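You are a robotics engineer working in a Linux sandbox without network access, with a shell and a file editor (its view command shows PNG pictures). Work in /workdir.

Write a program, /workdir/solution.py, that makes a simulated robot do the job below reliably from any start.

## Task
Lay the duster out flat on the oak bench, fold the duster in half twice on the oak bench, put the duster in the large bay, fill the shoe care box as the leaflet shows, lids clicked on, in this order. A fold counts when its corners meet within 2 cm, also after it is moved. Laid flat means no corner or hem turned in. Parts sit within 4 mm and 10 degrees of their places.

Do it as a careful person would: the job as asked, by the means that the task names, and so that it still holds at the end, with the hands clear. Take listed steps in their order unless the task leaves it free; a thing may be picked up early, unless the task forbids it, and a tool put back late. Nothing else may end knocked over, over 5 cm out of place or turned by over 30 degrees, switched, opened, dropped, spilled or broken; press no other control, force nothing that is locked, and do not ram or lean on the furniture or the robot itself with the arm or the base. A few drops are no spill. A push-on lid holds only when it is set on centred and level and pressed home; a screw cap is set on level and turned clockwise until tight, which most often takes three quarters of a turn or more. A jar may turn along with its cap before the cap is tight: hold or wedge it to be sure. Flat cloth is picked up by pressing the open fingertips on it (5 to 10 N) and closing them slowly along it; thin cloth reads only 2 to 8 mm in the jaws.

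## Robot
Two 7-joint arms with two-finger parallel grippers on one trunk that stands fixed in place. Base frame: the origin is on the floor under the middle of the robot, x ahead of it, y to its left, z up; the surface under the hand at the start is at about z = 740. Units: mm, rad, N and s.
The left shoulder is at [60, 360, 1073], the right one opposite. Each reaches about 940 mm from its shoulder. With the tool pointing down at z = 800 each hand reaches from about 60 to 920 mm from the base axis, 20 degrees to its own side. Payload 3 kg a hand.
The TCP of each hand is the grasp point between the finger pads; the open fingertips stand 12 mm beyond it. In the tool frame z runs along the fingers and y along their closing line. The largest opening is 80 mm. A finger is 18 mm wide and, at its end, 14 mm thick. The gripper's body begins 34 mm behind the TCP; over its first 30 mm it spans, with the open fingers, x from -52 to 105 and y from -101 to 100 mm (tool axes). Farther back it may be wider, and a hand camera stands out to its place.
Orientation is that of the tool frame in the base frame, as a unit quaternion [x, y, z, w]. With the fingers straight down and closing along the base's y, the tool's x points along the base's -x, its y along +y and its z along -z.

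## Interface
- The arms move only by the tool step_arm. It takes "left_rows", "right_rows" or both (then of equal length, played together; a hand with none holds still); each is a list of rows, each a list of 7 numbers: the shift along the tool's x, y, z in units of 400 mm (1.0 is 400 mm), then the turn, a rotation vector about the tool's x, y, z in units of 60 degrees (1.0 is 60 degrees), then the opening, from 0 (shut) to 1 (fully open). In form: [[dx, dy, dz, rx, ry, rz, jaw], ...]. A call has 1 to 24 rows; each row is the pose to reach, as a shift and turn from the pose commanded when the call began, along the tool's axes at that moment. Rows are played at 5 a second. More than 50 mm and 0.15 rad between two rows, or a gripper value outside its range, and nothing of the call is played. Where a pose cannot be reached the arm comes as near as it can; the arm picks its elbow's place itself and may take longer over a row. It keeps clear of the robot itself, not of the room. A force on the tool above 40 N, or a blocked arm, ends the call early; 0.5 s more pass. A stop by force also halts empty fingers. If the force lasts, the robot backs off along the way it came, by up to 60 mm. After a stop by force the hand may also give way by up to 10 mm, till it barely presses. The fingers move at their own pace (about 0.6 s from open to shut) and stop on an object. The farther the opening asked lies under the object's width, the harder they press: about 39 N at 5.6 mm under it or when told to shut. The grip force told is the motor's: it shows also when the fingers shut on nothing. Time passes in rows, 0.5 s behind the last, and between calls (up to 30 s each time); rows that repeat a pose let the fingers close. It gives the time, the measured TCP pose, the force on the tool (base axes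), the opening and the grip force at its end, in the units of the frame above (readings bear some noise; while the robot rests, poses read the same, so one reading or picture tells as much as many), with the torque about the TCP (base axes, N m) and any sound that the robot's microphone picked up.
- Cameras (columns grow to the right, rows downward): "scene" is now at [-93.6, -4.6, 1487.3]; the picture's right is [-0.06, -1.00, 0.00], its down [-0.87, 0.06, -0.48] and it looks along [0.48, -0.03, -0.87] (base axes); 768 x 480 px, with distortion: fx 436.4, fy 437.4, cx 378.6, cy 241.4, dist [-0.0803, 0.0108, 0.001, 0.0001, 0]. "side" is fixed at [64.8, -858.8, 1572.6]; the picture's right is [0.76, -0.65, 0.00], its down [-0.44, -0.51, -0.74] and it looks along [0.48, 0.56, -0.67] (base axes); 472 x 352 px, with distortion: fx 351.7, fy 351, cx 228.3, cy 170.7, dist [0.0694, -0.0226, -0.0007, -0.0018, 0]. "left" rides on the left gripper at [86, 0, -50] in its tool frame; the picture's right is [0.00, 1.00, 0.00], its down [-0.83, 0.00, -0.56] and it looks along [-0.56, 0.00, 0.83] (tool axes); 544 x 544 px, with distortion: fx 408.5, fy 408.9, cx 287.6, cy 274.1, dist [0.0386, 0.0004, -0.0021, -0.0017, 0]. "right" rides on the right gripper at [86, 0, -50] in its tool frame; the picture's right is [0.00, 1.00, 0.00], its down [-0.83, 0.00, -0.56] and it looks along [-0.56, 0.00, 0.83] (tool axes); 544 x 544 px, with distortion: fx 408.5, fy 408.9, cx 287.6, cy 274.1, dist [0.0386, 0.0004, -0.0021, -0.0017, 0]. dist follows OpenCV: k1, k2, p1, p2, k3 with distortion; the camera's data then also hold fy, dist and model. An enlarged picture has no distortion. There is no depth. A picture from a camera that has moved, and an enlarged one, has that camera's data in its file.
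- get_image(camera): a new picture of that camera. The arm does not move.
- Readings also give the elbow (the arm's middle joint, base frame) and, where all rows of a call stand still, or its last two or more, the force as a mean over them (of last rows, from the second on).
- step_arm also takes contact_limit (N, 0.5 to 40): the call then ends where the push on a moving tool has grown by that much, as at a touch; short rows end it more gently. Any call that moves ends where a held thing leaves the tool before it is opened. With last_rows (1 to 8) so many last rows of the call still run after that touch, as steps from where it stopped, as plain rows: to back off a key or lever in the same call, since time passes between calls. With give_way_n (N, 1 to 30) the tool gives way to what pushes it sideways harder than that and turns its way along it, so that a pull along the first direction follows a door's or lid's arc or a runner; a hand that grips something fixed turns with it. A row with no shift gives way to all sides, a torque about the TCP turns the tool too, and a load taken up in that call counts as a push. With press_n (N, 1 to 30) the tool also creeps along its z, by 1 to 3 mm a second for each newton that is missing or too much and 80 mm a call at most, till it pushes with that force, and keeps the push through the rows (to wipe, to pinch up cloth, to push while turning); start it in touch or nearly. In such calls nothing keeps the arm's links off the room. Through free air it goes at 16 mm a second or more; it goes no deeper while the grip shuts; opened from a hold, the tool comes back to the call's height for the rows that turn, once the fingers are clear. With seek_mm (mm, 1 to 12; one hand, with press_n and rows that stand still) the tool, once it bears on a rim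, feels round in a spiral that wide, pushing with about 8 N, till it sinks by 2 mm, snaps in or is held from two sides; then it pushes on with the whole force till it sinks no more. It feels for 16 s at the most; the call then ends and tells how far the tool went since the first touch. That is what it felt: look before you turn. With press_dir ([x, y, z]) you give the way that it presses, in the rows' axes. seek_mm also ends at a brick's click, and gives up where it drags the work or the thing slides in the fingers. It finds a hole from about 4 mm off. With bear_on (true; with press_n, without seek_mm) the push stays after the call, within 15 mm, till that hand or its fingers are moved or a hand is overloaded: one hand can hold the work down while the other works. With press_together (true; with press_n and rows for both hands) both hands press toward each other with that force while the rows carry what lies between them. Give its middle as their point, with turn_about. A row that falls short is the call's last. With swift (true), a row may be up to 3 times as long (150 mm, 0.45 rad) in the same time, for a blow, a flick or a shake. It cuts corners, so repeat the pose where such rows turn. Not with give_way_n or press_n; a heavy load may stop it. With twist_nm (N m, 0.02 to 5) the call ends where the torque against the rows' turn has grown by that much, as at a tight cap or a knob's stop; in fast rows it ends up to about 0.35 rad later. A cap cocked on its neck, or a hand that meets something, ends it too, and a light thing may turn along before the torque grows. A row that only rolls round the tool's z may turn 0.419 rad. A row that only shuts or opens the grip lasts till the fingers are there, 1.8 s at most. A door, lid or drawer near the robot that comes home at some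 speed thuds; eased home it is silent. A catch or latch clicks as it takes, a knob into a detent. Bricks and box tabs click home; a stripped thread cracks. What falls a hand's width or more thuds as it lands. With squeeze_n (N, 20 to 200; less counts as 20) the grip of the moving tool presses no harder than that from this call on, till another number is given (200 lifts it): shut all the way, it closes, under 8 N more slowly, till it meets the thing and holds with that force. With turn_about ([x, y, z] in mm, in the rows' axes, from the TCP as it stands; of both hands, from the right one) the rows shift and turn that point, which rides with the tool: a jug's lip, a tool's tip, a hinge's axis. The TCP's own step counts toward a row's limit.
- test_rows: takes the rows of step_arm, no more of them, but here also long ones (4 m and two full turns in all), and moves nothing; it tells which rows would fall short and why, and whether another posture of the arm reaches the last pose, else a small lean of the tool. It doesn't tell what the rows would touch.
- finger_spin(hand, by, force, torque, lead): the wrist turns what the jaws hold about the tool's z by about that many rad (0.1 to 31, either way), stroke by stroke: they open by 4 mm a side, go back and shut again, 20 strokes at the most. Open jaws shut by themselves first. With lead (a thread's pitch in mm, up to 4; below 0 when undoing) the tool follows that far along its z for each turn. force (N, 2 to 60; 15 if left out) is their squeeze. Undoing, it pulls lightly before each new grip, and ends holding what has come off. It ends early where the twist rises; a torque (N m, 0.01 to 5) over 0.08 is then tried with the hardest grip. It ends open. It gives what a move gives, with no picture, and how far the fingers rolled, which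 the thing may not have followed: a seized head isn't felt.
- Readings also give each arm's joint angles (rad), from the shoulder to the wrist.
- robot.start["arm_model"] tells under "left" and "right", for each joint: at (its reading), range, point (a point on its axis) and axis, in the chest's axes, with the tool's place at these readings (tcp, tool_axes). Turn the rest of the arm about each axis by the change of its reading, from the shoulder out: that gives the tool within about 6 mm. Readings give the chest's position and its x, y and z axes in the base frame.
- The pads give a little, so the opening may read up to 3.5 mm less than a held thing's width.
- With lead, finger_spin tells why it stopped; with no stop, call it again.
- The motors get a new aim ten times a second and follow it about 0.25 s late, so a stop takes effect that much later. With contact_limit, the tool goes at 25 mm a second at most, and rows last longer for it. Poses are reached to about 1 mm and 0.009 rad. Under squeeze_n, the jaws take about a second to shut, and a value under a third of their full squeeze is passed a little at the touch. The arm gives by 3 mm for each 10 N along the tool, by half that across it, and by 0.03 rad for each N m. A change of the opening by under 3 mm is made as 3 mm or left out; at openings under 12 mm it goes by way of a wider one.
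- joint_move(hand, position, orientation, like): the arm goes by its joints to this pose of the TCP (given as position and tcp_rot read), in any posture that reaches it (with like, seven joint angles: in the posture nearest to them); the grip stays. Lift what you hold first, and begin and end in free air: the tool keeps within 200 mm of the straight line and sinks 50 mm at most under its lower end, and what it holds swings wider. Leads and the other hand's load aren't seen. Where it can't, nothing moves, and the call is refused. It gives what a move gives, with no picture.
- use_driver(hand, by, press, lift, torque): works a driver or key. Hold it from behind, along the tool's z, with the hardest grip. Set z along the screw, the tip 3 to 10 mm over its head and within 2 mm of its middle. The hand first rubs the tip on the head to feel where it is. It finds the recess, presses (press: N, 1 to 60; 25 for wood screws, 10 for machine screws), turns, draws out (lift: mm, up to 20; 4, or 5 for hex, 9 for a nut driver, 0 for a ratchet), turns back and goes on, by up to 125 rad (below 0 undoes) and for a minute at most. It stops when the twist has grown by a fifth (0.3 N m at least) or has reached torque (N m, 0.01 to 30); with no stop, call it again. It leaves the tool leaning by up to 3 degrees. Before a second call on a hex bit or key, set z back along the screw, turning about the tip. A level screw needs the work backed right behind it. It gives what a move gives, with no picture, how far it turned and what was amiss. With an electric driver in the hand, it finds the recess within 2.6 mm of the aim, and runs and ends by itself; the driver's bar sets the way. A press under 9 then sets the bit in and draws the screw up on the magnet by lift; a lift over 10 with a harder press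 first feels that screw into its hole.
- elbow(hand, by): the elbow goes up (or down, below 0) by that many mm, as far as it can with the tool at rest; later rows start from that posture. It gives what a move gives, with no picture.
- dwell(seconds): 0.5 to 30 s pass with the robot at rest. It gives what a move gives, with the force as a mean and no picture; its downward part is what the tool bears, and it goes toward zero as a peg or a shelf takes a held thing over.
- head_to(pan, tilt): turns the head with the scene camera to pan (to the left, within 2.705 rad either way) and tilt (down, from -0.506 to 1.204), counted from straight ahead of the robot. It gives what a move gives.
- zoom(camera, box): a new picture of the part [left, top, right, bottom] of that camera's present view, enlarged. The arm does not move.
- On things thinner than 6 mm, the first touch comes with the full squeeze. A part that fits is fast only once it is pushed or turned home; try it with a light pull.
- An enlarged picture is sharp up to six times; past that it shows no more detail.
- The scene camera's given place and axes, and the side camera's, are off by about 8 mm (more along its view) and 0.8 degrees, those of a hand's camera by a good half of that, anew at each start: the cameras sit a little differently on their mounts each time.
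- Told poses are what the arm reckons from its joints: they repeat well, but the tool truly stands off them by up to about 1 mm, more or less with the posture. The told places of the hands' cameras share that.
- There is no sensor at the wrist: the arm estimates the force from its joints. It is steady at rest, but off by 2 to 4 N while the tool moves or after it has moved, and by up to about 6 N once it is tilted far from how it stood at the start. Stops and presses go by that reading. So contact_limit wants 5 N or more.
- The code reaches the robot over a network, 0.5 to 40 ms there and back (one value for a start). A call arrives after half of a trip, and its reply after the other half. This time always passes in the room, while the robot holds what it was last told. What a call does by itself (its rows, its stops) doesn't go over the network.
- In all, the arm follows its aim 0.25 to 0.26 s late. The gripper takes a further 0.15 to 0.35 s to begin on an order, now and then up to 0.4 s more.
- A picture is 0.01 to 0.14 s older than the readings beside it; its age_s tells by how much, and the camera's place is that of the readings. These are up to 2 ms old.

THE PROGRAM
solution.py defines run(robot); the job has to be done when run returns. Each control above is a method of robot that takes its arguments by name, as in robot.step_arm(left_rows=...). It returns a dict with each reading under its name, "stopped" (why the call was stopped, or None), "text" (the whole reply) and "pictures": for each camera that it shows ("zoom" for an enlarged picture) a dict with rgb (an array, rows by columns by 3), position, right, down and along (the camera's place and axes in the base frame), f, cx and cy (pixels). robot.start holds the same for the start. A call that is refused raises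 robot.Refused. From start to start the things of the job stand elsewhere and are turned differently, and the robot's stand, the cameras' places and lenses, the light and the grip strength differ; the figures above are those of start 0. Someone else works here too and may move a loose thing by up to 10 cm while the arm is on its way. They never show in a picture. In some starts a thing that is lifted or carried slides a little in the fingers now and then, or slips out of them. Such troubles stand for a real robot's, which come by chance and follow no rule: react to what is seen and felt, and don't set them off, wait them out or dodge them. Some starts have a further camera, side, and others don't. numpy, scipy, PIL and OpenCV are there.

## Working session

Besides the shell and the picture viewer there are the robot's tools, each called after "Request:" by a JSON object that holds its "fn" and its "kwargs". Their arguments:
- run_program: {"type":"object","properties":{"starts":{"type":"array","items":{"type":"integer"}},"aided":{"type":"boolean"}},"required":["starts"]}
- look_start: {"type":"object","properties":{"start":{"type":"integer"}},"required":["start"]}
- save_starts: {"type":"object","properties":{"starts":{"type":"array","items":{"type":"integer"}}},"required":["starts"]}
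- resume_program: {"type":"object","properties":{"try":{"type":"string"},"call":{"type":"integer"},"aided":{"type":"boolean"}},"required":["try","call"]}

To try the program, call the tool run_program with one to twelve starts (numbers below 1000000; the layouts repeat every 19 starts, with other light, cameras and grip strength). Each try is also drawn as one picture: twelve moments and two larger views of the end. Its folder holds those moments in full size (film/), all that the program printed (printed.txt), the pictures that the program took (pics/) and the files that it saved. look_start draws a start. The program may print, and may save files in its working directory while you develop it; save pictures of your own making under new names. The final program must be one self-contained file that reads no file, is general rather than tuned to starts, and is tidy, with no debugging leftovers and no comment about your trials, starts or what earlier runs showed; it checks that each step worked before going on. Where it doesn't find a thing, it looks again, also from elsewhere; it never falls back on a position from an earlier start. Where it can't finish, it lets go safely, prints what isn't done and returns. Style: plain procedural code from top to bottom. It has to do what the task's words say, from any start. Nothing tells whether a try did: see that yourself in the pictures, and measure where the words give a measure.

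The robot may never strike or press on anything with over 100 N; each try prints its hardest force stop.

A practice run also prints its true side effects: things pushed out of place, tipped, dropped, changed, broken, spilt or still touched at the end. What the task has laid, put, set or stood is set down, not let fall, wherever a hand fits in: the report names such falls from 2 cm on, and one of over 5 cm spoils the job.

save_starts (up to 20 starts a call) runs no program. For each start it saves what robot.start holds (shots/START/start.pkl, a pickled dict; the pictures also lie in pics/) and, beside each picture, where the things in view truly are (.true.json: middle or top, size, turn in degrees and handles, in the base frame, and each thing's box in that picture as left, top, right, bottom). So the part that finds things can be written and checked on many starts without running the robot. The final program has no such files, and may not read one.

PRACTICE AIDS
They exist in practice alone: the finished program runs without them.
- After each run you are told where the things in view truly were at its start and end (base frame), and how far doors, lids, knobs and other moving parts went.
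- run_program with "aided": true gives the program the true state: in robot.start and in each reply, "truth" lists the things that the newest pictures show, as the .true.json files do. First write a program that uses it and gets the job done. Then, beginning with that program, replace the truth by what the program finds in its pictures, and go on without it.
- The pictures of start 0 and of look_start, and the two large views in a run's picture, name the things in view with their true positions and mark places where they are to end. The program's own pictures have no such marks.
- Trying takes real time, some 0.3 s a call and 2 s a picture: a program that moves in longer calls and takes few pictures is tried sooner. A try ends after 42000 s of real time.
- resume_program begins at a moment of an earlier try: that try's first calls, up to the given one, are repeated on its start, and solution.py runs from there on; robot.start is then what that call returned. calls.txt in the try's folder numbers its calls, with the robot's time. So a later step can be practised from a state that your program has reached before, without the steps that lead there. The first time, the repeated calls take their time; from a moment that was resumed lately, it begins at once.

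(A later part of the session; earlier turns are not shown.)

```bash
cd /workdir; cat src/e_parts.py; cat dev/y_dauber.py
```

```text
# ---------------------------------------------------------------- handling the parts

def obstacles(but):
    """Points on the leaflet's face, on the rims of the tray and the box, and on the tops of all parts but one."""
    points = [now.tray, placed(BOX_RIM[:, :3], now.box)]
    points += [stroke((z / 2, -212, z), (z / 2, 212, z), 60)[:, :3] + now.leaflet for z in range(10, 200, 15)]
    for name, pose in [*now.parts.items(), *((name, home(name)) for name in now.stowed)]:
        if name != but:
            rim = frame(-60, 60, -19, 19, 0, 20) if name[0] == 'brush' else ring(PARTS[name[0]].width / 2 + 0.5, 0)
            points.append(placed(rim[:, :3], pose))
    return np.vstack(points)


def clearance(p, turn, jaw, points):
    """How far the fingers and the gripper's body stay from points on the tops of things."""
    x, y, z = turn.inv().apply(points - p).T
    blocks = ((-9, 9, jaw / 2, jaw / 2 + 14, 12), (-11, 11, jaw / 2, jaw / 2 + 22, -10), (-52, 105, 0, 101, -34))
    return min(np.max([x0 - x, x - x1, y0 - abs(y), abs(y) - y1, z - z1], axis=0).min() for x0, x1, y0, y1, z1 in blocks)


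def grip_point(kind, pose, shift):
    return pose[:3] + shift * unit(pose[3]) + (12 - PARTS[kind].depth) * UP


def free_grip(hand, name, pose, pitches=(0,)):
    """A heading, a pitch and a shift along the part with which a hand has room to hold a part at this pose."""
    kind, points = name[0], obstacles(name)
    least = float(np.degrees(np.arcsin(np.clip((apart(pose, SHOULDER[hand]) - 765) / 200, 0, 0.55))))
    best = bearing(pose[:3] - SHOULDER[hand]) if least > 0 else 25.0 * (hand == 'right')
    if PARTS[kind].period:
        shifts = (0, -10, 10, -20, 20) if kind == 'brush' else (0,)
        best, options = 50, [(wrap(pose[3] + turn), 0, shift) for turn in (0, 180) for shift in shifts]
    else:
        options = [(best + turn, pitch, 0) for pitch in np.maximum(pitches, least)
                   for turn in range(-75, 76, 5) if abs(turn) <= 35 or pitch < 5]

    def merit(option):
        room = clearance(grip_point(kind, pose, option[2]), facing(*option[:2]), PARTS[kind].jaw, points)
        return min(room, 12) + 0.1 * min(room, 25) - 0.01 * abs(option[0] - best) - 0.1 * (option[1] + abs(option[2]))

    note('grip', hand, name, max(options, key=merit), merit(max(options, key=merit)))
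    return max(options, key=merit)


def part_seen(pic, kind, pose, reach, least, rise=0):
    """A part's pose in a hand camera's picture, or None if it is not near the guess."""
    pose = np.r_[pose[:3], bearing(pose[:3] - pic['at']) if kind == 'dauber' else pose[3]]
    found, score = fit(pic, PARTS[kind].edges, pose, (reach, reach, rise, min(6, PARTS[kind].period)))
    note('seen', kind, reach, rise, 'score', score, 'moved', found - pose, truth(kind, found))
    if score < least + 0.05 or np.abs(found - pose)[:3].max() > 6 or kind[0] == 'f': note_keep('q', dict(pic, guess=pose, kind=kind))
    return found if score > least else None


def place_seen(pic, pose):
    """Where a hand camera's picture shows a place in the box, or None if the box is not where it was."""
    edges = box_edges()
    edges = edges[in_view(pic, placed(edges[:, :3], now.box), 10)] - [*from_box(pose[:3])[:2], 0, 0, 0, 0]
    if len(edges) < 20:
        return None
    found, score = fit(pic, edges, [*pose[:2], BENCH, now.box[3]], (5, 5, 0, 2))
    note('place', len(edges), 'score', score, 'moved', found - [*pose[:2], BENCH, now.box[3]], truth_box(pose, found))
    if score < 0.3: note_keep('b', dict(pic, box=now.box))
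    return np.r_[found[:2], pose[2], pose[3] + found[3] - now.box[3]] if score > 0.22 else None


def holds(hand, kind):
    return now.jaw[hand] == 0 and abs(opening(hand) - PARTS[kind].width) < 3.5


def let_go(hand, jaw):
    stay([hand], 3, jaw)
    go({hand: [(position(hand) + 25 * UP, None, None), (position(hand) + 85 * UP, None, None)]}, step=30)


def relay():
    """The place on the bench where one hand stands a part for the other."""
    return at([min(600, now.leaflet[0] - 140), work_place()[1]], BENCH)


def pick(hand, name, heading, pitch, shift):
    """Grips a part and gives the middle of its top in the tool's frame; None if the part was not there."""
    kind, pose = name[0], now.parts[name]
    part = PARTS[kind]
    p = grip_point(kind, pose, shift)
    travel({hand: [(at(position(hand), max(position(hand)[2], BENCH + 170)), None, None),
                   (at(p, BENCH + 200), facing(heading, pitch), part.jaw)]})
    travel({hand: [(p + 85 * UP, None, None)]})
    pose = part_seen(picture(hand), kind, pose, 10, 0.3 if kind == 'fallen dauber' else 0.4)
    if pose is None:
        return None
    p = grip_point(kind, pose, shift)
    turn = facing(wrap(pose[3], heading, 180) if part.period else heading, pitch)
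    if (move(hand, p + (part.depth + 6) * UP, turn, step=25) and part_seen(picture(hand), kind, pose, 4, 0.22) is not None
            and move(hand, p, contact_limit=8)):
        stay([hand], 3, 0, squeeze_n=60)
        note('gripped', opening(hand), position(hand) - p)
        if holds(hand, kind):
            return rotation(hand).inv().apply(pose[:3] - position(hand))
    let_go(hand, part.jaw)
    return None


def bring(hand, name, offset, places, turn):
    """Carries a part low over the bench by way of these places; tells whether it is still held."""
    part, yaw = PARTS[name[0]], now.parts[name][3] - heading_of(hand)
    way = [(at(p, BENCH + part.carried) - turn.apply(offset), turn, None) for p in places]
    note_drop(hand, name, way)
    go({hand: [(at(position(hand), way[0][0][2]), None, None)] + way}, step=35)
    if holds(hand, name[0]) and np.linalg.norm(position(hand) - way[-1][0]) > 10:
        travel({hand: [way[-1]]})
    top = position(hand) + rotation(hand).apply(offset)
    now.parts[name] = np.r_[at(top, BENCH + floor_at(top) + part.height), yaw + heading_of(hand)]
    if not holds(hand, name[0]): note('LOST', name, top, opening(hand))
    return holds(hand, name[0])


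def put_down(hand, p, jaw):
    """Lowers a hand to p, or till its part bears on the bench, and takes it away empty."""
    move(hand, p + 14 * UP)
    move(hand, p - 1.5 * UP, step=2.5, contact_limit=6)
    note('set down', position(hand) - p, force(hand), opening(hand))
    let_go(hand, jaw)
    park(hand)


def set_down(hand, name, offset, turn):
    """Sets a held part on the bench where both hands reach it; tells whether that worked."""
    part = PARTS[name[0]]
    if not holds(hand, name[0]) or not bring(hand, name, offset, [relay()], turn):
        stay([hand], 1, part.jaw)
        return False
    put_down(hand, now.parts[name][:3] - rotation(hand).apply(offset), part.width + 16)
    return True


def nearer_hand(name):
    return 'left' if now.parts[name][1] > relay()[1] + 120 else 'right'


def stand_up(colour):
    """Lays a fallen dauber with its stem to the right, grips it aslant and stands it up; tells whether that worked."""
    name = ('fallen dauber', colour)
    hand = nearer_hand(name)
    offset = pick(hand, name, *free_grip(hand, name, now.parts[name]))
    if offset is None or not set_down(hand, name, offset, facing(heading_of(hand) + 90 - now.parts[name][3])):
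        return False
    if pick('right', name, now.parts[name][3], -40, 0) is None:
        return False
    p = at(position('right'), BENCH + 76)
    travel({'right': [(p, None, None), (p + 30 * UP, facing(heading_of('right'), 45), None)]})
    if not holds('right', 'dauber'):
        stay(['right'], 1, 42)
        return False
    put_down('right', p, 42)
    del now.parts[name]
    now.parts['dauber', colour] = np.r_[at(p, BENCH + PARTS['dauber'].height), 0]
    return True


def lowered(p):
    """Lowers the right hand to p as far as it goes freely, and gives the height that is left."""
    move('right', at(p, position('right')[2]))
    move('right', p - 1.5 * UP, step=3, contact_limit=7)
    note('lowered', position('right') - p, force('right'))
    return position('right')[2] - p[2]


def pushed_home(kind, p):
    """Takes the right hand with a part to p, feeling for the recess or pressing a lid on; tells whether it sits."""
    gap = lowered(p)
    if kind == 'lid':
        if 'snap' not in now.reading['text'] and gap < 8:
            stay(['right'], 6, press_n=30)
        if 'snap' not in now.reading['text'] and gap < 8:
            move('right', position('right') - 4 * UP, step=1)
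        note('pressed', position('right') - p, force('right'))
        return 'snap' in now.reading['text']
    for shift in (2.5, -2.5, 5, -5) if kind == 'brush' else ():
        if gap > 3:
            rise(['right'], 5)
            gap = lowered(p + shift * unit(heading_of('right')))
    if gap > 3 and kind != 'brush':
        stay(['right'], 3, press_n=9, seek_mm=4, press_dir=rotation('right').inv().apply(-UP).tolist())
        note('sought', position('right') - p, force('right'))
        gap = position('right')[2] - p[2]
        gap = lowered(at(position('right'), p[2])) if gap > 1 else gap
    return gap < 3


def seat(name, offset, heading, pitch):
    """Puts the part that the right hand has gripped in its place in the box; tells whether it sits there."""
    kind, goal = name[0], home(name)
    before = goal[:3] - 60 * unit(now.box[3])

    # The hand stops a little beyond the place, so that its camera sees both the part and the place.
    if not bring('right', name, offset, [before, goal[:3] + 35 * (pitch < 15) * unit(heading)], facing(heading, pitch)):
        return False
    pic = picture('right')
    goal = place_seen(pic, goal)

    # A round part is centred between the fingers, so where it shows there tells how far the camera errs sideways.
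    if kind in ('tin', 'lid'):
        held = part_seen(pic, kind, np.r_[position('right') + rotation('right').apply(offset), 0], 4, 0.4, 3)
        now.sideways += [] if held is None else [rotation('right').inv().apply(held[:3] - position('right'))[1]]
    if goal is not None:
        turn = facing(goal[3] if kind == 'brush' else heading, pitch)
        p = goal[:3] - turn.apply([offset[0], np.median(now.sideways or [0]), offset[2]])
        move('right', at(p, position('right')[2]), turn)
        note_aim(name, offset)
        if pushed_home(kind, p):
            let_go('right', PARTS[kind].width + (5 if kind in ('tin', 'lid') else 10))
            now.parts[name] = goal
            return part_seen(picture('right'), kind, goal, 4, 0.28) is not None
    if holds('right', kind):
        bring('right', name, offset, [before], now.turn['right'])
    return False


def pass_on(hand, name):
    """Takes a part from where it stands to the relay, or with the right hand into the box; tells whether that worked."""
    heading, pitch = now.box[3] + (90 if name[0] == 'brush' else 36), 0
    if hand == 'right' and name[0] == 'dauber':
        heading, pitch, _ = free_grip(hand, name, home(name), (0, 10, 20, 30))
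    grip = free_grip(hand, name, now.parts[name], [pitch])
    offset = pick(hand, name, *grip)
    if offset is None:
        return False
    if hand == 'left' or grip[1] != pitch:
        return set_down(hand, name, offset, now.turn[hand])
    if not seat(name, offset, heading, pitch):
        set_down(hand, name, offset, now.turn[hand])
        return False
    del now.parts[name]
    now.stowed.append(name)
    park(hand)
    return True


def fill(name):
    """Gets a part into the box: the left hand brings it over from the tray, the right one takes it on."""
    for _ in range(12):
        if name in now.parts and nearer_hand(name) == 'right':
            find_box()
        if not (pass_on(nearer_hand(name), name) if name in now.parts else stand_up(name[1])):
            look_around()
        if name in now.stowed:
            return
    raise Stuck('the %s %s does not go into its place' % name[::-1])


def out_of_place():
    """The parts that do not show in their places in the box."""
    find_box()
    missing = list(now.stowed)
    for pic in views(now.box, 200):
        note_keep('e', pic); note('final', [(name, round(fit(pic, PARTS[name[0]].edges, home(name), (3, 3, 0, 2))[1], 2)) for name in missing])
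        missing = [name for name in missing if ('lid', name[1]) not in now.stowed or name[0] != 'tin']
        missing = [name for name in missing if part_seen(pic, name[0], home(name), 3, 0.25) is None]
        if not missing:
            break
    return missing
STARTS = [228, 230, 234, 239, 240, 243]
def main(robot):
    try:
        _begin(robot); get_bearings()
        take_corner('right', -45, across=False); bay = placed(BAY, now.box)[0]
        go({'right': [(at(position('right'), BENCH + 330), None, None), (at(bay + [0, 0, 0], BENCH + 400), facing(0), None), (at(bay, BENCH + 60), None, None)]}, 30)
        let_fall(['right'], 40); park('right'); find_box()
        _dev.drop = [('left', 'dauber', 'cream'), ('right', 'dauber', 'black')]
        for name in [('brush', 'brown'), ('dauber', 'cream'), ('dauber', 'black')]:
            note('=====', name)
            try: fill(name)
            except Stuck as e: note('PRINT Stopped', e); stand_clear()
            note_save()
    except Stuck as e: note('PRINT Stopped', e)
```

```bash
cd /workdir; cat tmp/f5.py; python3 tmp/f5.py 063 064 065 066
```

```text
import re, glob, sys, json, numpy as np
np.set_printoptions(linewidth=200, suppress=True, precision=2)
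X, Y, Z, N = [], [], [], []
for r in sys.argv[1:]:
  for d in sorted(glob.glob('/workdir/runs/%s_start*' % r)):
    t = open(d + '/log.txt').read()
    f = re.findall(r'FOLD1 L(\[[^]]*\]) R(\[[^]]*\])', t); s = re.findall(r'\d SPREAD (\d+)/\d+(\[\[.*?\]\])', t); b = re.findall(r'bay SPREAD (\d+)/\d+(\[\[.*?\]\])', t)
    m = re.findall(r'true-est (\S+)\n.*?pressing', t, re.S); m = re.findall(r' M .*true-est (\S+)', t); o = re.findall(r'\d \[([\d.]+),([\d.]+)\]\n', t)
    yaw = re.findall(r'FOLD1.*,(-?\d+)\]\n', t); pin = re.findall(r'pinched \[\[right,\S*,([\d.]+)\]\]', t)
    if not f or not s or not b or '427' in d: continue
    L, R = map(json.loads, f[-1]); S = np.array(json.loads(s[0][1])); B = np.array(json.loads(b[-1][1]))
    skew = S[0, 1] / 2 - (S[1, 1] + S[2, 1]) / 2
    print(d[-3:], 'L', L, 'R', R, 'e', m[0], 'yaw', yaw[-1], 'open', o[0], '| bench', s[0][0], S[:, :2].tolist(), 'skew', skew, '| bay', b[-1][0], (B - S)[:, :2].tolist(), pin[-1])
    X.append([1, L[0], L[1], R[0], R[1]]); Y.append(S[:, :2].ravel()); Z.append(B[:, :2].ravel())
X, Y, Z = map(np.array, (X, Y, Z))
for W in (Y, Z):
    c = np.linalg.lstsq(X, W, rcond=None)[0]; print('rows 1 Lx Ly Rx Ry; cols Tx Ty Bx By 2x 2y'); print(c); print('res', (W - X @ c).std(0))
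print(X.mean(0), X.std(0))
380 L [4, 8, 12] R [0, -4, 1] e -0.45 yaw 0 open ('4.0', '4.2') | bench 11 [[-10, 1], [-2, -1], [0, 5]] skew -1.5 | bay 16 [[1, -1], [-9, -3], [2, 1]] 1.9
382 L [-1, 6, 12] R [-2, 2, 1] e 2.1 yaw 1 open ('4.0', '4.6') | bench 20 [[-18, -8], [-9, -8], [-8, -9]] skew 4.5 | bay 10 [[9, 5], [2, 2], [1, 3]] 3.1
383 L [6, 6, 13] R [0, -3, 1] e 2.4 yaw 0 open ('4.0', '5.9') | bench 12 [[-3, -4], [2, 1], [5, 5]] skew -5.0 | bay 6 [[4, 2], [0, -1], [-2, -3]] 3.3
384 L [1, 9, 12] R [-2, 0, 2] e 0.70 yaw 0 open ('4.0', '4.4') | bench 12 [[-3, 2], [7, 1], [6, 3]] skew -1.0 | bay 7 [[2, 1], [-5, 1], [-4, 0]] 3.2
385 L [5, 4, 11] R [3, -10, 0] e 1.4 yaw 0 open ('3.7', '4.6') | bench 34 [[1, -1], [12, -4], [28, 19]] skew -8.0 | bay 43 [[1, 1], [-12, -4], [1, 5]] 1.9
386 L [3, 7, 12] R [-2, -4, 3] e -1.3 yaw 0 open ('4.1', '4.6') | bench 13 [[-5, 0], [4, 2], [5, 7]] skew -4.5 | bay 6 [[5, 1], [-2, -1], [-3, -1]] 2.9
387 L [-7, 1, 13] R [-9, -1, 0] e 1.0 yaw 0 open ('4.2', '3.9') | bench 22 [[-18, -6], [-4, -2], [2, 4]] skew -4.0 | bay 21 [[3, 1], [-12, -6], [0, 0]] 1.9
389 L [-8, -1, 15] R [-9, -1, 0] e 3.7 yaw 2 open ('3.6', '6.6') | bench 24 [[-16, -7], [4, 3], [4, 7]] skew -8.5 | bay 21 [[3, 1], [-18, -9], [-2, -1]] 2.0
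391 L [3, 7, 12] R [0, -3, 0] e 1.4 yaw 0 open ('3.8', '5.0') | bench 12 [[-7, -3], [1, 1], [3, 4]] skew -4.0 | bay 6 [[7, 2], [-3, 0], [-2, -1]] 3.2
392 L [1, 6, 12] R [-1, 1, 2] e 2.1 yaw 0 open ('4.0', '3.8') | bench 20 [[-15, -6], [-6, -2], [1, 5]] skew -4.5 | bay 9 [[9, 5], [2, 1], [0, -2]] 3.5
395 L [4, 5, 12] R [5, -15, 0] e 0.81 yaw 0 open ('3.2', '4.6') | bench 21 [[2, 1], [11, -2], [16, 14]] skew -5.5 | bay 26 [[-1, 1], [-13, -1], [-1, 2]] 2.1
399 L [5, 8, 13] R [-1, -5, 0] e 2.4 yaw 0 open ('4.9', '4.6') | bench 13 [[-5, -1], [1, 3], [4, 8]] skew -6.0 | bay 9 [[3, 1], [0, 0], [-1, -1]] 2.8
400 L [0, 3, 10] R [-1, -4, 4] e 9.5 yaw 7 open ('4.7', '4.7') | bench 25 [[-11, -7], [-3, 0], [3, 14]] skew -10.5 | bay 24 [[3, 1], [-18, 2], [-20, 1]] 3.1
402 L [-4, 1, 13] R [-6, -1, 1] e 3.1 yaw 0 open ('3.8', '4.6') | bench 18 [[-16, -7], [-5, -13], [-1, -6]] skew 6.0 | bay 24 [[2, -1], [-13, -3], [0, 0]] 2.1
404 L [-6, 3, 13] R [-9, -1, 0] e 2.4 yaw 2 open ('4.7', '4.0') | bench 30 [[-25, -8], [-3, -3], [3, 5]] skew -5.0 | bay 27 [[3, -1], [-18, -6], [-3, -1]] 1.9
405 L [2, 6, 12] R [-1, -4, 0] e 0.60 yaw 0 open ('3.6', '4.2') | bench 16 [[-9, -1], [-2, 4], [0, 11]] skew -8.0 | bay 16 [[-1, 0], [-7, -4], [1, -1]] 2.0
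406 L [-4, 6, 12] R [0, -3, 1] e 0.93 yaw -1 open ('3.8', '4.9') | bench 17 [[-16, -6], [-10, -11], [-11, -10]] skew 7.5 | bay 13 [[13, 3], [4, 1], [4, 0]] 2.8
408 L [1, 7, 13] R [-4, -4, 0] e 1.7 yaw 0 open ('3.6', '4.4') | bench 17 [[-15, -6], [-5, -5], [-2, 4]] skew -2.5 | bay 18 [[1, 1], [-9, -3], [1, 0]] 1.9
410 L [1, 7, 12] R [-2, -2, 1] e 0.47 yaw 0 open ('4.1', '4.4') | bench 9 [[-5, 0], [1, 1], [3, 3]] skew -2.0 | bay 5 [[3, 0], [-1, -1], [-2, -1]] 3.0
411 L [3, 7, 12] R [2, -5, 0] e 0.77 yaw 0 open ('3.0', '3.7') | bench 21 [[-6, 0], [-4, -5], [8, 11]] skew -3.0 | bay 33 [[0, -1], [-12, -14], [-4, -4]] 3.6
414 L [0, 12, 17] R [-3, 0, 1] e 2.3 yaw 0 open ('4.1', '4.8') | bench 13 [[-11, -6], [-2, -6], [-4, -5]] skew 2.5 | bay 7 [[8, 5], [1, 2], [2, 2]] 3.0
418 L [-4, 11, 16] R [6, 2, 5] e 0.18 yaw 0 open ('4.0', '4.0') | bench 31 [[-8, 15], [-9, -16], [4, -10]] skew 20.5 | bay 31 [[-1, -2], [-10, 0], [-3, 4]] 2.0
419 L [5, 14, 13] R [4, -4, 0] e 1.2 yaw -1 open ('4.4', '4.8') | bench 32 [[-7, 14], [-3, -18], [7, -11]] skew 21.5 | bay 24 [[7, -5], [-1, 3], [-5, 2]] 3.0
420 L [2, 13, 12] R [0, 2, 2] e 1.9 yaw 0 open ('3.6', '3.8') | bench 14 [[-11, -1], [-2, -2], [3, 2]] skew -0.5 | bay 7 [[7, 3], [1, 0], [-2, -2]] 3.2
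421 L [6, 16, 12] R [4, -2, 0] e 1.4 yaw -1 open ('4.5', '4.8') | bench 14 [[-2, 6], [-1, -7], [10, 1]] skew 6.0 | bay 18 [[1, -1], [-7, -2], [-2, -2]] 2.1
422 L [4, 14, 13] R [0, 3, 3] e 2.2 yaw 0 open ('4.8', '4.5') | bench 21 [[-3, 10], [-5, -11], [1, -7]] skew 14.0 | bay 17 [[5, -1], [-1, 5], [-3, 2]] 2.8
423 L [4, 11, 13] R [1, -1, 1] e 2.4 yaw 0 open ('3.8', '4.8') | bench 14 [[-6, -1], [-4, 0], [5, 7]] skew -4.0 | bay 7 [[4, 2], [0, 1], [-3, -1]] 2.9
424 L [4, 13, 13] R [-2, 5, 3] e 0.64 yaw 0 open ('3.6', '4.6') | bench 20 [[-5, 12], [2, -5], [3, -6]] skew 11.5 | bay 16 [[6, 1], [-4, 2], [-3, 4]] 3.6
425 L [3, 17, 12] R [1, 1, 2] e 2.4 yaw 0 open ('4.2', '4.4') | bench 18 [[-7, 15], [2, -1], [5, 4]] skew 6.0 | bay 21 [[-3, -2], [-18, -4], [-4, 1]] 2.0
430 L [1, 8, 11] R [-3, 2, 1] e 1.2 yaw 0 open ('3.6', '4.5') | bench 21 [[-17, -5], [-13, -8], [1, 6]] skew -1.5 | bay 25 [[2, 0], [-6, 0], [0, 1]] 1.8
437 L [2, 10, 12] R [-6, 7, 4] e 0.50 yaw 0 open ('3.1', '3.4') | bench 23 [[-19, -3], [-9, -5], [3, 2]] skew 0.0 | bay 22 [[3, 1], [-9, -2], [-2, 0]] 2.2
438 L [1, 7, 12] R [-4, -1, 1] e 1.1 yaw 0 open ('3.2', '3.6') | bench 16 [[-12, -5], [-1, -4], [2, 2]] skew -1.5 | bay 8 [[12, 5], [-4, 0], [-1, -2]] 4.9
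439 L [3, 6, 16] R [-3, -1, 1] e 2.2 yaw 0 open ('3.4', '4.8') | bench 13 [[-12, -4], [-2, -2], [-6, -1]] skew -0.5 | bay 39 [[-1, 0], [-33, -15], [-10, -2]] 2.2
441 L [9, -4, -16] R [8, -2, -13] e 3.8 yaw 1 open ('3.7', '4.4') | bench 30 [[1, 2], [18, 7], [0, -3]] skew -1.0 | bay 37 [[4, -7], [2, -6], [4, 4]] 2.0
442 L [-9, 2, 14] R [-10, 4, 1] e 3.4 yaw 1 open ('4.0', '4.0') | bench 30 [[-25, -8], [-2, -2], [3, 4]] skew -5.0 | bay 24 [[6, 0], [-14, -4], [-2, 1]] 2.3
443 L [3, 7, 12] R [-2, -1, 1] e 1.9 yaw 1 open ('3.9', '4.6') | bench 10 [[-4, 0], [1, 4], [4, 6]] skew -5.0 | bay 8 [[2, 0], [-2, -1], [-1, -1]] 3.9
444 L [-2, 6, 9] R [-6, 6, 4] e 0.88 yaw 0 open ('3.8', '3.8') | bench 15 [[-14, -6], [-2, -1], [-1, -1]] skew -2.0 | bay 27 [[2, 1], [-23, -8], [0, 3]] 9.8
446 L [-2, 8, 10] R [-8, 11, 5] e 2.5 yaw 0 open ('3.4', '4.5') | bench 22 [[-15, 6], [-17, -13], [-3, -7]] skew 13.0 | bay 25 [[2, -1], [-4, 1], [1, 4]] 2.1
449 L [1, 7, 12] R [-6, 3, 3] e 0.25 yaw 0 open ('3.7', '4.1') | bench 18 [[-10, 3], [-2, -13], [-2, -9]] skew 12.5 | bay 23 [[-1, -3], [-14, -3], [-1, 3]] 2.1
452 L [3, 9, 13] R [-3, 6, 4] e 2.4 yaw 0 open ('4.2', '4.7') | bench 12 [[-7, -1], [-1, 2], [4, 4]] skew -3.5 | bay 22 [[7, 2], [-17, -8], [-2, 1]] 3.6
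rows 1 Lx Ly Rx Ry; cols Tx Ty Bx By 2x 2y
[[-10.1   -3.35   1.62  -1.35   0.63   0.24]
 [  0.84  -0.14   0.73   0.88   0.2    0.63]
 [  0.02   0.65  -0.57  -0.57   0.19  -0.15]
 [  0.52   0.89   0.05  -0.53  -0.02  -0.86]
 [ -0.21   0.37  -0.42  -0.18  -0.67  -1.05]]
res [3.45 4.14 4.59 4.75 5.18 5.42]
rows 1 Lx Ly Rx Ry; cols Tx Ty Bx By 2x 2y
[[-5.94 -4.52 -5.58 -5.79  0.24  2.22]
 [ 0.75 -0.2   0.94  0.73  0.22  0.53]
 [-0.02  0.81 -0.48 -0.19  0.03 -0.26]
 [ 0.6   0.64  0.69 -0.32  0.08 -0.58]
 [-0.05  0.22 -0.16 -0.16 -0.54 -0.82]]
res [4.29 2.93 7.98 5.53 6.1  5.35]
[ 1.    1.07  7.33 -1.77 -0.68] [0.   3.97 4.36 4.16 4.52]
```

```bash
cd /workdir; cat tmp/f4.py; for d in runs/066_start* ; do echo $d; grep -E ' F arc| guess |FOLD1|corner (left|right)|pinched \[\[left.*right' $d/log.txt | head -12 | cut -c1-150; done 2>/dev/null | head -150
```

```text
import re, glob, sys, pickle, numpy as np
for r in sys.argv[1:]:
  for d in sorted(glob.glob('/workdir/runs/%s_start*' % r)):
    t = open(d + '/log.txt').read()
    g = re.findall(r'(\d+)\|\d+ guess', t); f = re.findall(r'(\d+)\|\d+ F (\w+) (\w+)', t); c = re.findall(r'(\d+)\|\d+ corner (?:left|right) (\[[^]]*\])', t)
    if not f: continue
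    def T(k):
        p = pickle.load(open(glob.glob(d + '/my_%03d?.pkl' % int(k))[0], 'rb'))
        return np.array([x for x in p['truth'] if x['name'] == 'duster'][0]['own_corners']), p
    a, _ = T(c[0][0]); b, pb = T(g[0]); e, pe = T(f[0][0]); w, _ = T(f[-1][0])
    print(d[-3:], 'c0 x: flat %.0f mid %+.0f end %+.0f wiped %+.0f' % (a[0, 0], b[0, 0] - a[0, 0], e[0, 0] - b[0, 0], w[0, 0] - e[0, 0]), '| c3: flat %.0f mid %+.0f end %+.0f wiped %+.0f' % (a[3, 0], b[3, 0] - a[3, 0], e[3, 0] - b[3, 0], w[3, 0] - e[3, 0]),
      '| len L %.0f R %.0f' % (np.linalg.norm((a[0] - a[1])[:2]), np.linalg.norm((a[3] - a[2])[:2])), 'est', [x[1] for x in c[2:]], 'hand', e[1, :2], e[2, :2])
runs/066_start437
60|88 corner left [289.5,159.3,742.0] true-est [c1[2,-3,-1]]
61|88 corner right [281.9,-134.1,742.0] true-est [c2[2,-3,5]]
64|93 pinched [[left,[300.8,144.2,754.0],2.2],[right,[293.5,-119.5,754.6],1.9]]
68|97 corner left [567.5,162.8,742.0] true-est [c0[1,-6,-1]]
68|97 guess left [-6.5,-3.5,0.00]
69|97 corner right [563.1,-132.1,742.0] true-est [c3[-1,4,-1]]
69|97 guess right [-0.81,-4.3,0.00]
71|98 F arc left top [0,12,8] bottom [35,9,1]
72|98 F arc right top [-1,-12,22] bottom [23,-9,1]
88|118 FOLD1 L[-9,1,12] R[-7,-5,4][741,741] [[147,295,147,297],4,-3]
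98|136 FOLD1 L[2,10,12] R[-6,7,4][741,741] [[292,147,303,151],8,0]
105|152 pinched [[left,[429.9,58.8,765.2],3.4],[right,[430.1,-45.0,763.4],3.4]]
runs/066_start438
60|92 corner left [385.4,28.2,742.0] true-est [c1[2,0,-1]]
61|92 corner right [386.2,-263.2,742.0] true-est [c2[3,-3,7]]
64|96 pinched [[left,[398.2,12.4,754.0],2.3],[right,[398.2,-246.9,753.8],1.9]]
67|100 corner left [664.3,30.3,742.0] true-est [c0[0,-1,-1]]
67|100 guess left [-4.8,5.6,0.00]
68|100 corner right [653.9,-255.5,742.0] true-est [c3[0,-3,-1]]
68|100 guess right [12.2,-1.8,0.00]
70|101 F arc left top [0,14,9] bottom [34,9,1]
71|101 F arc right top [0,-13,24] bottom [25,-16,1]
87|122 FOLD1 L[-6,1,12] R[1,-4,1][741,741] [[145,296,155,294],7,-3]
97|140 FOLD1 L[0,7,12] R[-4,-2,1][741,741] [[292,147,302,149],10,0]
106|152 FOLD1 L[1,7,12] R[-4,-1,1][741,741] [[290,147,304,148],10,0]
runs/066_start439
59|92 corner left [374.5,175.5,742.0] true-est [c1[6,-2,-1]]
60|92 corner right [385.0,-117.3,742.0] true-est [c2[0,-3,6]]
63|97 pinched [[left,[387.9,160.0,753.6],2.4],[right,[397.3,-101.4,753.8],1.9]]
66|101 corner left [650.9,186.6,742.0] true-est [c0[4,-5,-1]]
66|101 guess left [0.11,0.24,0.00]
67|101 corner right [662.7,-103.4,742.0] true-est [c3[-2,-2,-1]]
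67|101 guess right [1.3,-3.0,0.00]
69|102 F arc left top [-1,13,9] bottom [35,8,2]
70|102 F arc right top [0,-8,32] bottom [27,-11,1]
86|123 FOLD1 L[-7,3,16] R[2,-2,1][741,741] [[148,293,155,296],14,1]
95|141 FOLD1 L[3,6,16] R[-3,-1,1][741,741] [[292,144,307,149],15,0]
102|159 pinched [[left,[526.9,90.9,762.9],3.6],[right,[525.8,-12.1,763.0],4.8]]
runs/066_start440
runs/066_start441
134|211 corner left [333.8,166.4,742.0] true-est [c3[4,-1,-1]]
135|211 corner right [330.4,-126.9,742.0] true-est [c0[3,1,-1]]
138|215 pinched [[left,[347.5,151.5,753.5],2.4],[right,[343.5,-111.9,753.8],2.4]]
141|220 corner left [615.3,161.0,742.0] true-est [c2[-9,6,16]]
141|220 guess left [-6.6,7.2,0.00]
142|220 corner right [607.0,-124.0,742.0] true-est [c1[0,5,-1]]
142|220 guess right [-0.50,-0.34,0.00]
144|221 F arc left top [20,-271,1] bottom [-10,-279,7]
145|221 F arc right top [31,286,6] bottom [7,282,9]
161|244 FOLD1 L[4,9,-16] R[3,7,-13][757,758] [[143,299,145,299],7,-2]
171|261 FOLD1 L[9,-4,-16] R[8,-2,-13][757,758] [[299,149,294,149],7,1]
178|278 pinched [[left,[476.3,71.2,764.6],4.2],[right,[478.5,-31.8,764.8],4.6]]
runs/066_start442
59|88 corner left [326.7,183.3,742.0] true-est [c1[4,-2,-1]]
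60|88 corner right [330.4,-111.7,742.0] true-est [c2[1,-2,7]]
63|91 pinched [[left,[340.1,168.4,754.1],2.3],[right,[343.0,-96.2,754.6],2.0]]
66|95 corner left [602.1,186.8,742.0] true-est [c0[3,-3,1]]
66|95 guess left [-1.3,1.9,0.00]
67|95 corner right [609.8,-102.4,742.0] true-est [c3[-3,-1,-1]]
67|95 guess right [-3.8,-4.1,0.00]
69|97 F arc left top [0,11,8] bottom [32,9,4]
70|97 F arc right top [0,-10,26] bottom [29,-8,1]
86|119 FOLD1 L[-2,-8,14] R[-4,-9,1][741,741] [[143,300,158,297],7,0]
95|137 FOLD1 L[-9,2,14] R[-10,4,1][741,741] [[300,144,296,151],5,1]
101|150 pinched [[left,[471.7,89.4,765.0],4.0],[right,[474.0,-13.6,764.3],4.0]]
runs/066_start443
60|95 corner left [288.1,184.2,742.0] true-est [c1[0,-2,-1]]
61|95 corner right [283.1,-110.2,742.0] true-est [c2[2,-1,6]]
64|99 pinched [[left,[299.9,168.9,753.8],2.3],[right,[295.3,-95.1,754.1],1.8]]
67|103 corner left [561.2,185.5,742.0] true-est [c0[0,-3,-1]]
67|103 guess left [-0.17,4.3,0.00]
68|103 corner right [556.5,-105.0,742.0] true-est [c3[0,0,-1]]
68|103 guess right [4.5,-2.1,0.00]
70|104 F arc left top [0,12,8] bottom [34,9,1]
71|104 F arc right top [0,-9,25] bottom [28,-11,1]
87|126 FOLD1 L[-7,3,12] R[0,-2,1][741,741] [[147,294,153,297],8,-1]
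97|144 FOLD1 L[3,7,12] R[-2,-1,1][741,741] [[294,146,299,150],6,1]
103|157 pinched [[left,[430.4,90.4,764.7],4.1],[right,[433.0,-12.7,764.2],4.8]]
runs/066_start444
60|91 corner left [288.0,149.7,742.0] true-est [c1[2,-2,-1]]
61|91 corner right [281.5,-140.9,742.0] true-est [c2[1,-4,5]]
64|96 pinched [[left,[299.3,135.1,753.9],2.4],[right,[294.3,-126.4,754.1],1.8]]
67|100 corner left [564.7,149.6,742.0] true-est [c0[0,-2,4]]
67|100 guess left [1.7,1.8,0.00]
68|100 corner right [560.3,-140.7,742.0] true-est [c3[1,1,-1]]
68|100 guess right [-1.4,-4.3,0.00]
70|101 F arc left top [0,10,8] bottom [31,11,7]
71|101 F arc right top [-1,-16,9] bottom [29,-4,1]
87|121 FOLD1 L[-7,-2,9] R[-6,-6,3][744,741] [[146,292,152,294],5,-1]
97|140 FOLD1 L[-2,6,9] R[-6,6,4][744,741] [[292,145,300,150],5,0]
104|158 pinched [[left,[429.8,55.4,765.0],3.8],[right,[430.5,-48.5,764.4],5.2]]
runs/066_start446
59|90 corner left [335.6,188.6,742.0] true-est [c1[5,-2,-1]]
60|90 corner right [330.3,-103.3,742.0] true-est [c2[0,-4,5]]
63|94 pinched [[left,[348.2,172.8,753.8],2.2],[right,[343.2,-88.5,754.1],1.8]]
66|98 corner left [613.8,188.1,742.0] true-est [c0[3,-1,-1]]
66|98 guess left [-2.5,-1.2,0.00]
67|98 corner right [612.8,-102.5,742.0] true-est [c3[-2,3,-1]]
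67|98 guess right [-6.9,-6.5,0.00]
69|99 F arc left top [0,11,8] bottom [36,12,1]
70|99 F arc right top [0,-18,19] bottom [27,-9,1]
86|120 FOLD1 L[-9,-3,10] R[-10,-7,5][741,741] [[148,294,146,295],4,-2]
95|137 FOLD1 L[-2,8,10] R[-8,11,5][741,741] [[292,145,300,149],6,0]
102|154 pinched [[left,[472.6,88.1,763.8],4.3],[right,[472.9,-15.5,764.0],4.9]]
runs/066_start448
runs/066_start449
70|102 corner left [293.0,41.6,742.0] true-est [c1[1,-2,-1]]
71|102 corner right [269.9,-249.4,742.0] true-est [c2[3,-4,6]]
76|108 pinched [[left,[304.1,25.5,753.8],2.3],[right,[283.8,-236.5,757.0],3.9]]
79|112 corner left [570.6,28.0,742.0] true-est [c0[-1,-1,-1]]
79|112 guess left [-3.9,1.2,0.00]
80|112 corner right [552.0,-261.4,742.0] true-est [c3[1,2,-1]]
80|112 guess right [-2.6,-5.9,0.00]
82|113 F arc left top [1,12,8] bottom [32,10,1]
83|113 F arc right top [-1,-15,28] bottom [30,-10,1]
103|146 FOLD1 L[-7,1,12] R[-4,-6,3][741,741] [[146,296,152,298],4,-4]
113|164 FOLD1 L[0,6,12] R[-6,4,3][741,741] [[295,148,301,149],8,0]
122|177 FOLD1 L[1,7,12] R[-6,3,3][741,741] [[294,148,301,149],8,0]
runs/066_start452
58|92 corner left [416.8,183.6,742.0] true-est [c1[1,-4,-1]]
59|92 corner right [410.1,-113.1,742.0] true-est [c2[1,-1,5]]
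62|96 pinched [[left,[429.2,167.6,754.0],2.6],[right,[422.7,-98.7,754.3],1.8]]
65|100 corner left [695.4,189.5,742.0] true-est [c0[0,-5,-1]]
65|100 guess left [-3.7,-5.3,0.00]
66|100 corner right [696.8,-102.2,742.0] true-est [c3[-1,2,-1]]
66|100 guess right [-11.1,-12.8,0.00]
68|101 F arc left top [0,11,9] bottom [34,8,1]
69|101 F arc right top [0,-11,22] bottom [22,-12,1]
85|122 FOLD1 L[-9,4,13] R[-6,-2,4][741,741] [[146,297,152,297],4,-2]
94|139 FOLD1 L[3,9,13] R[-3,6,4][741,741] [[295,147,309,149],11,0]
101|157 pinched [[left,[556.5,84.9,763.3],4.2],[right,[557.0,-18.6,765.1],4.9]]
```

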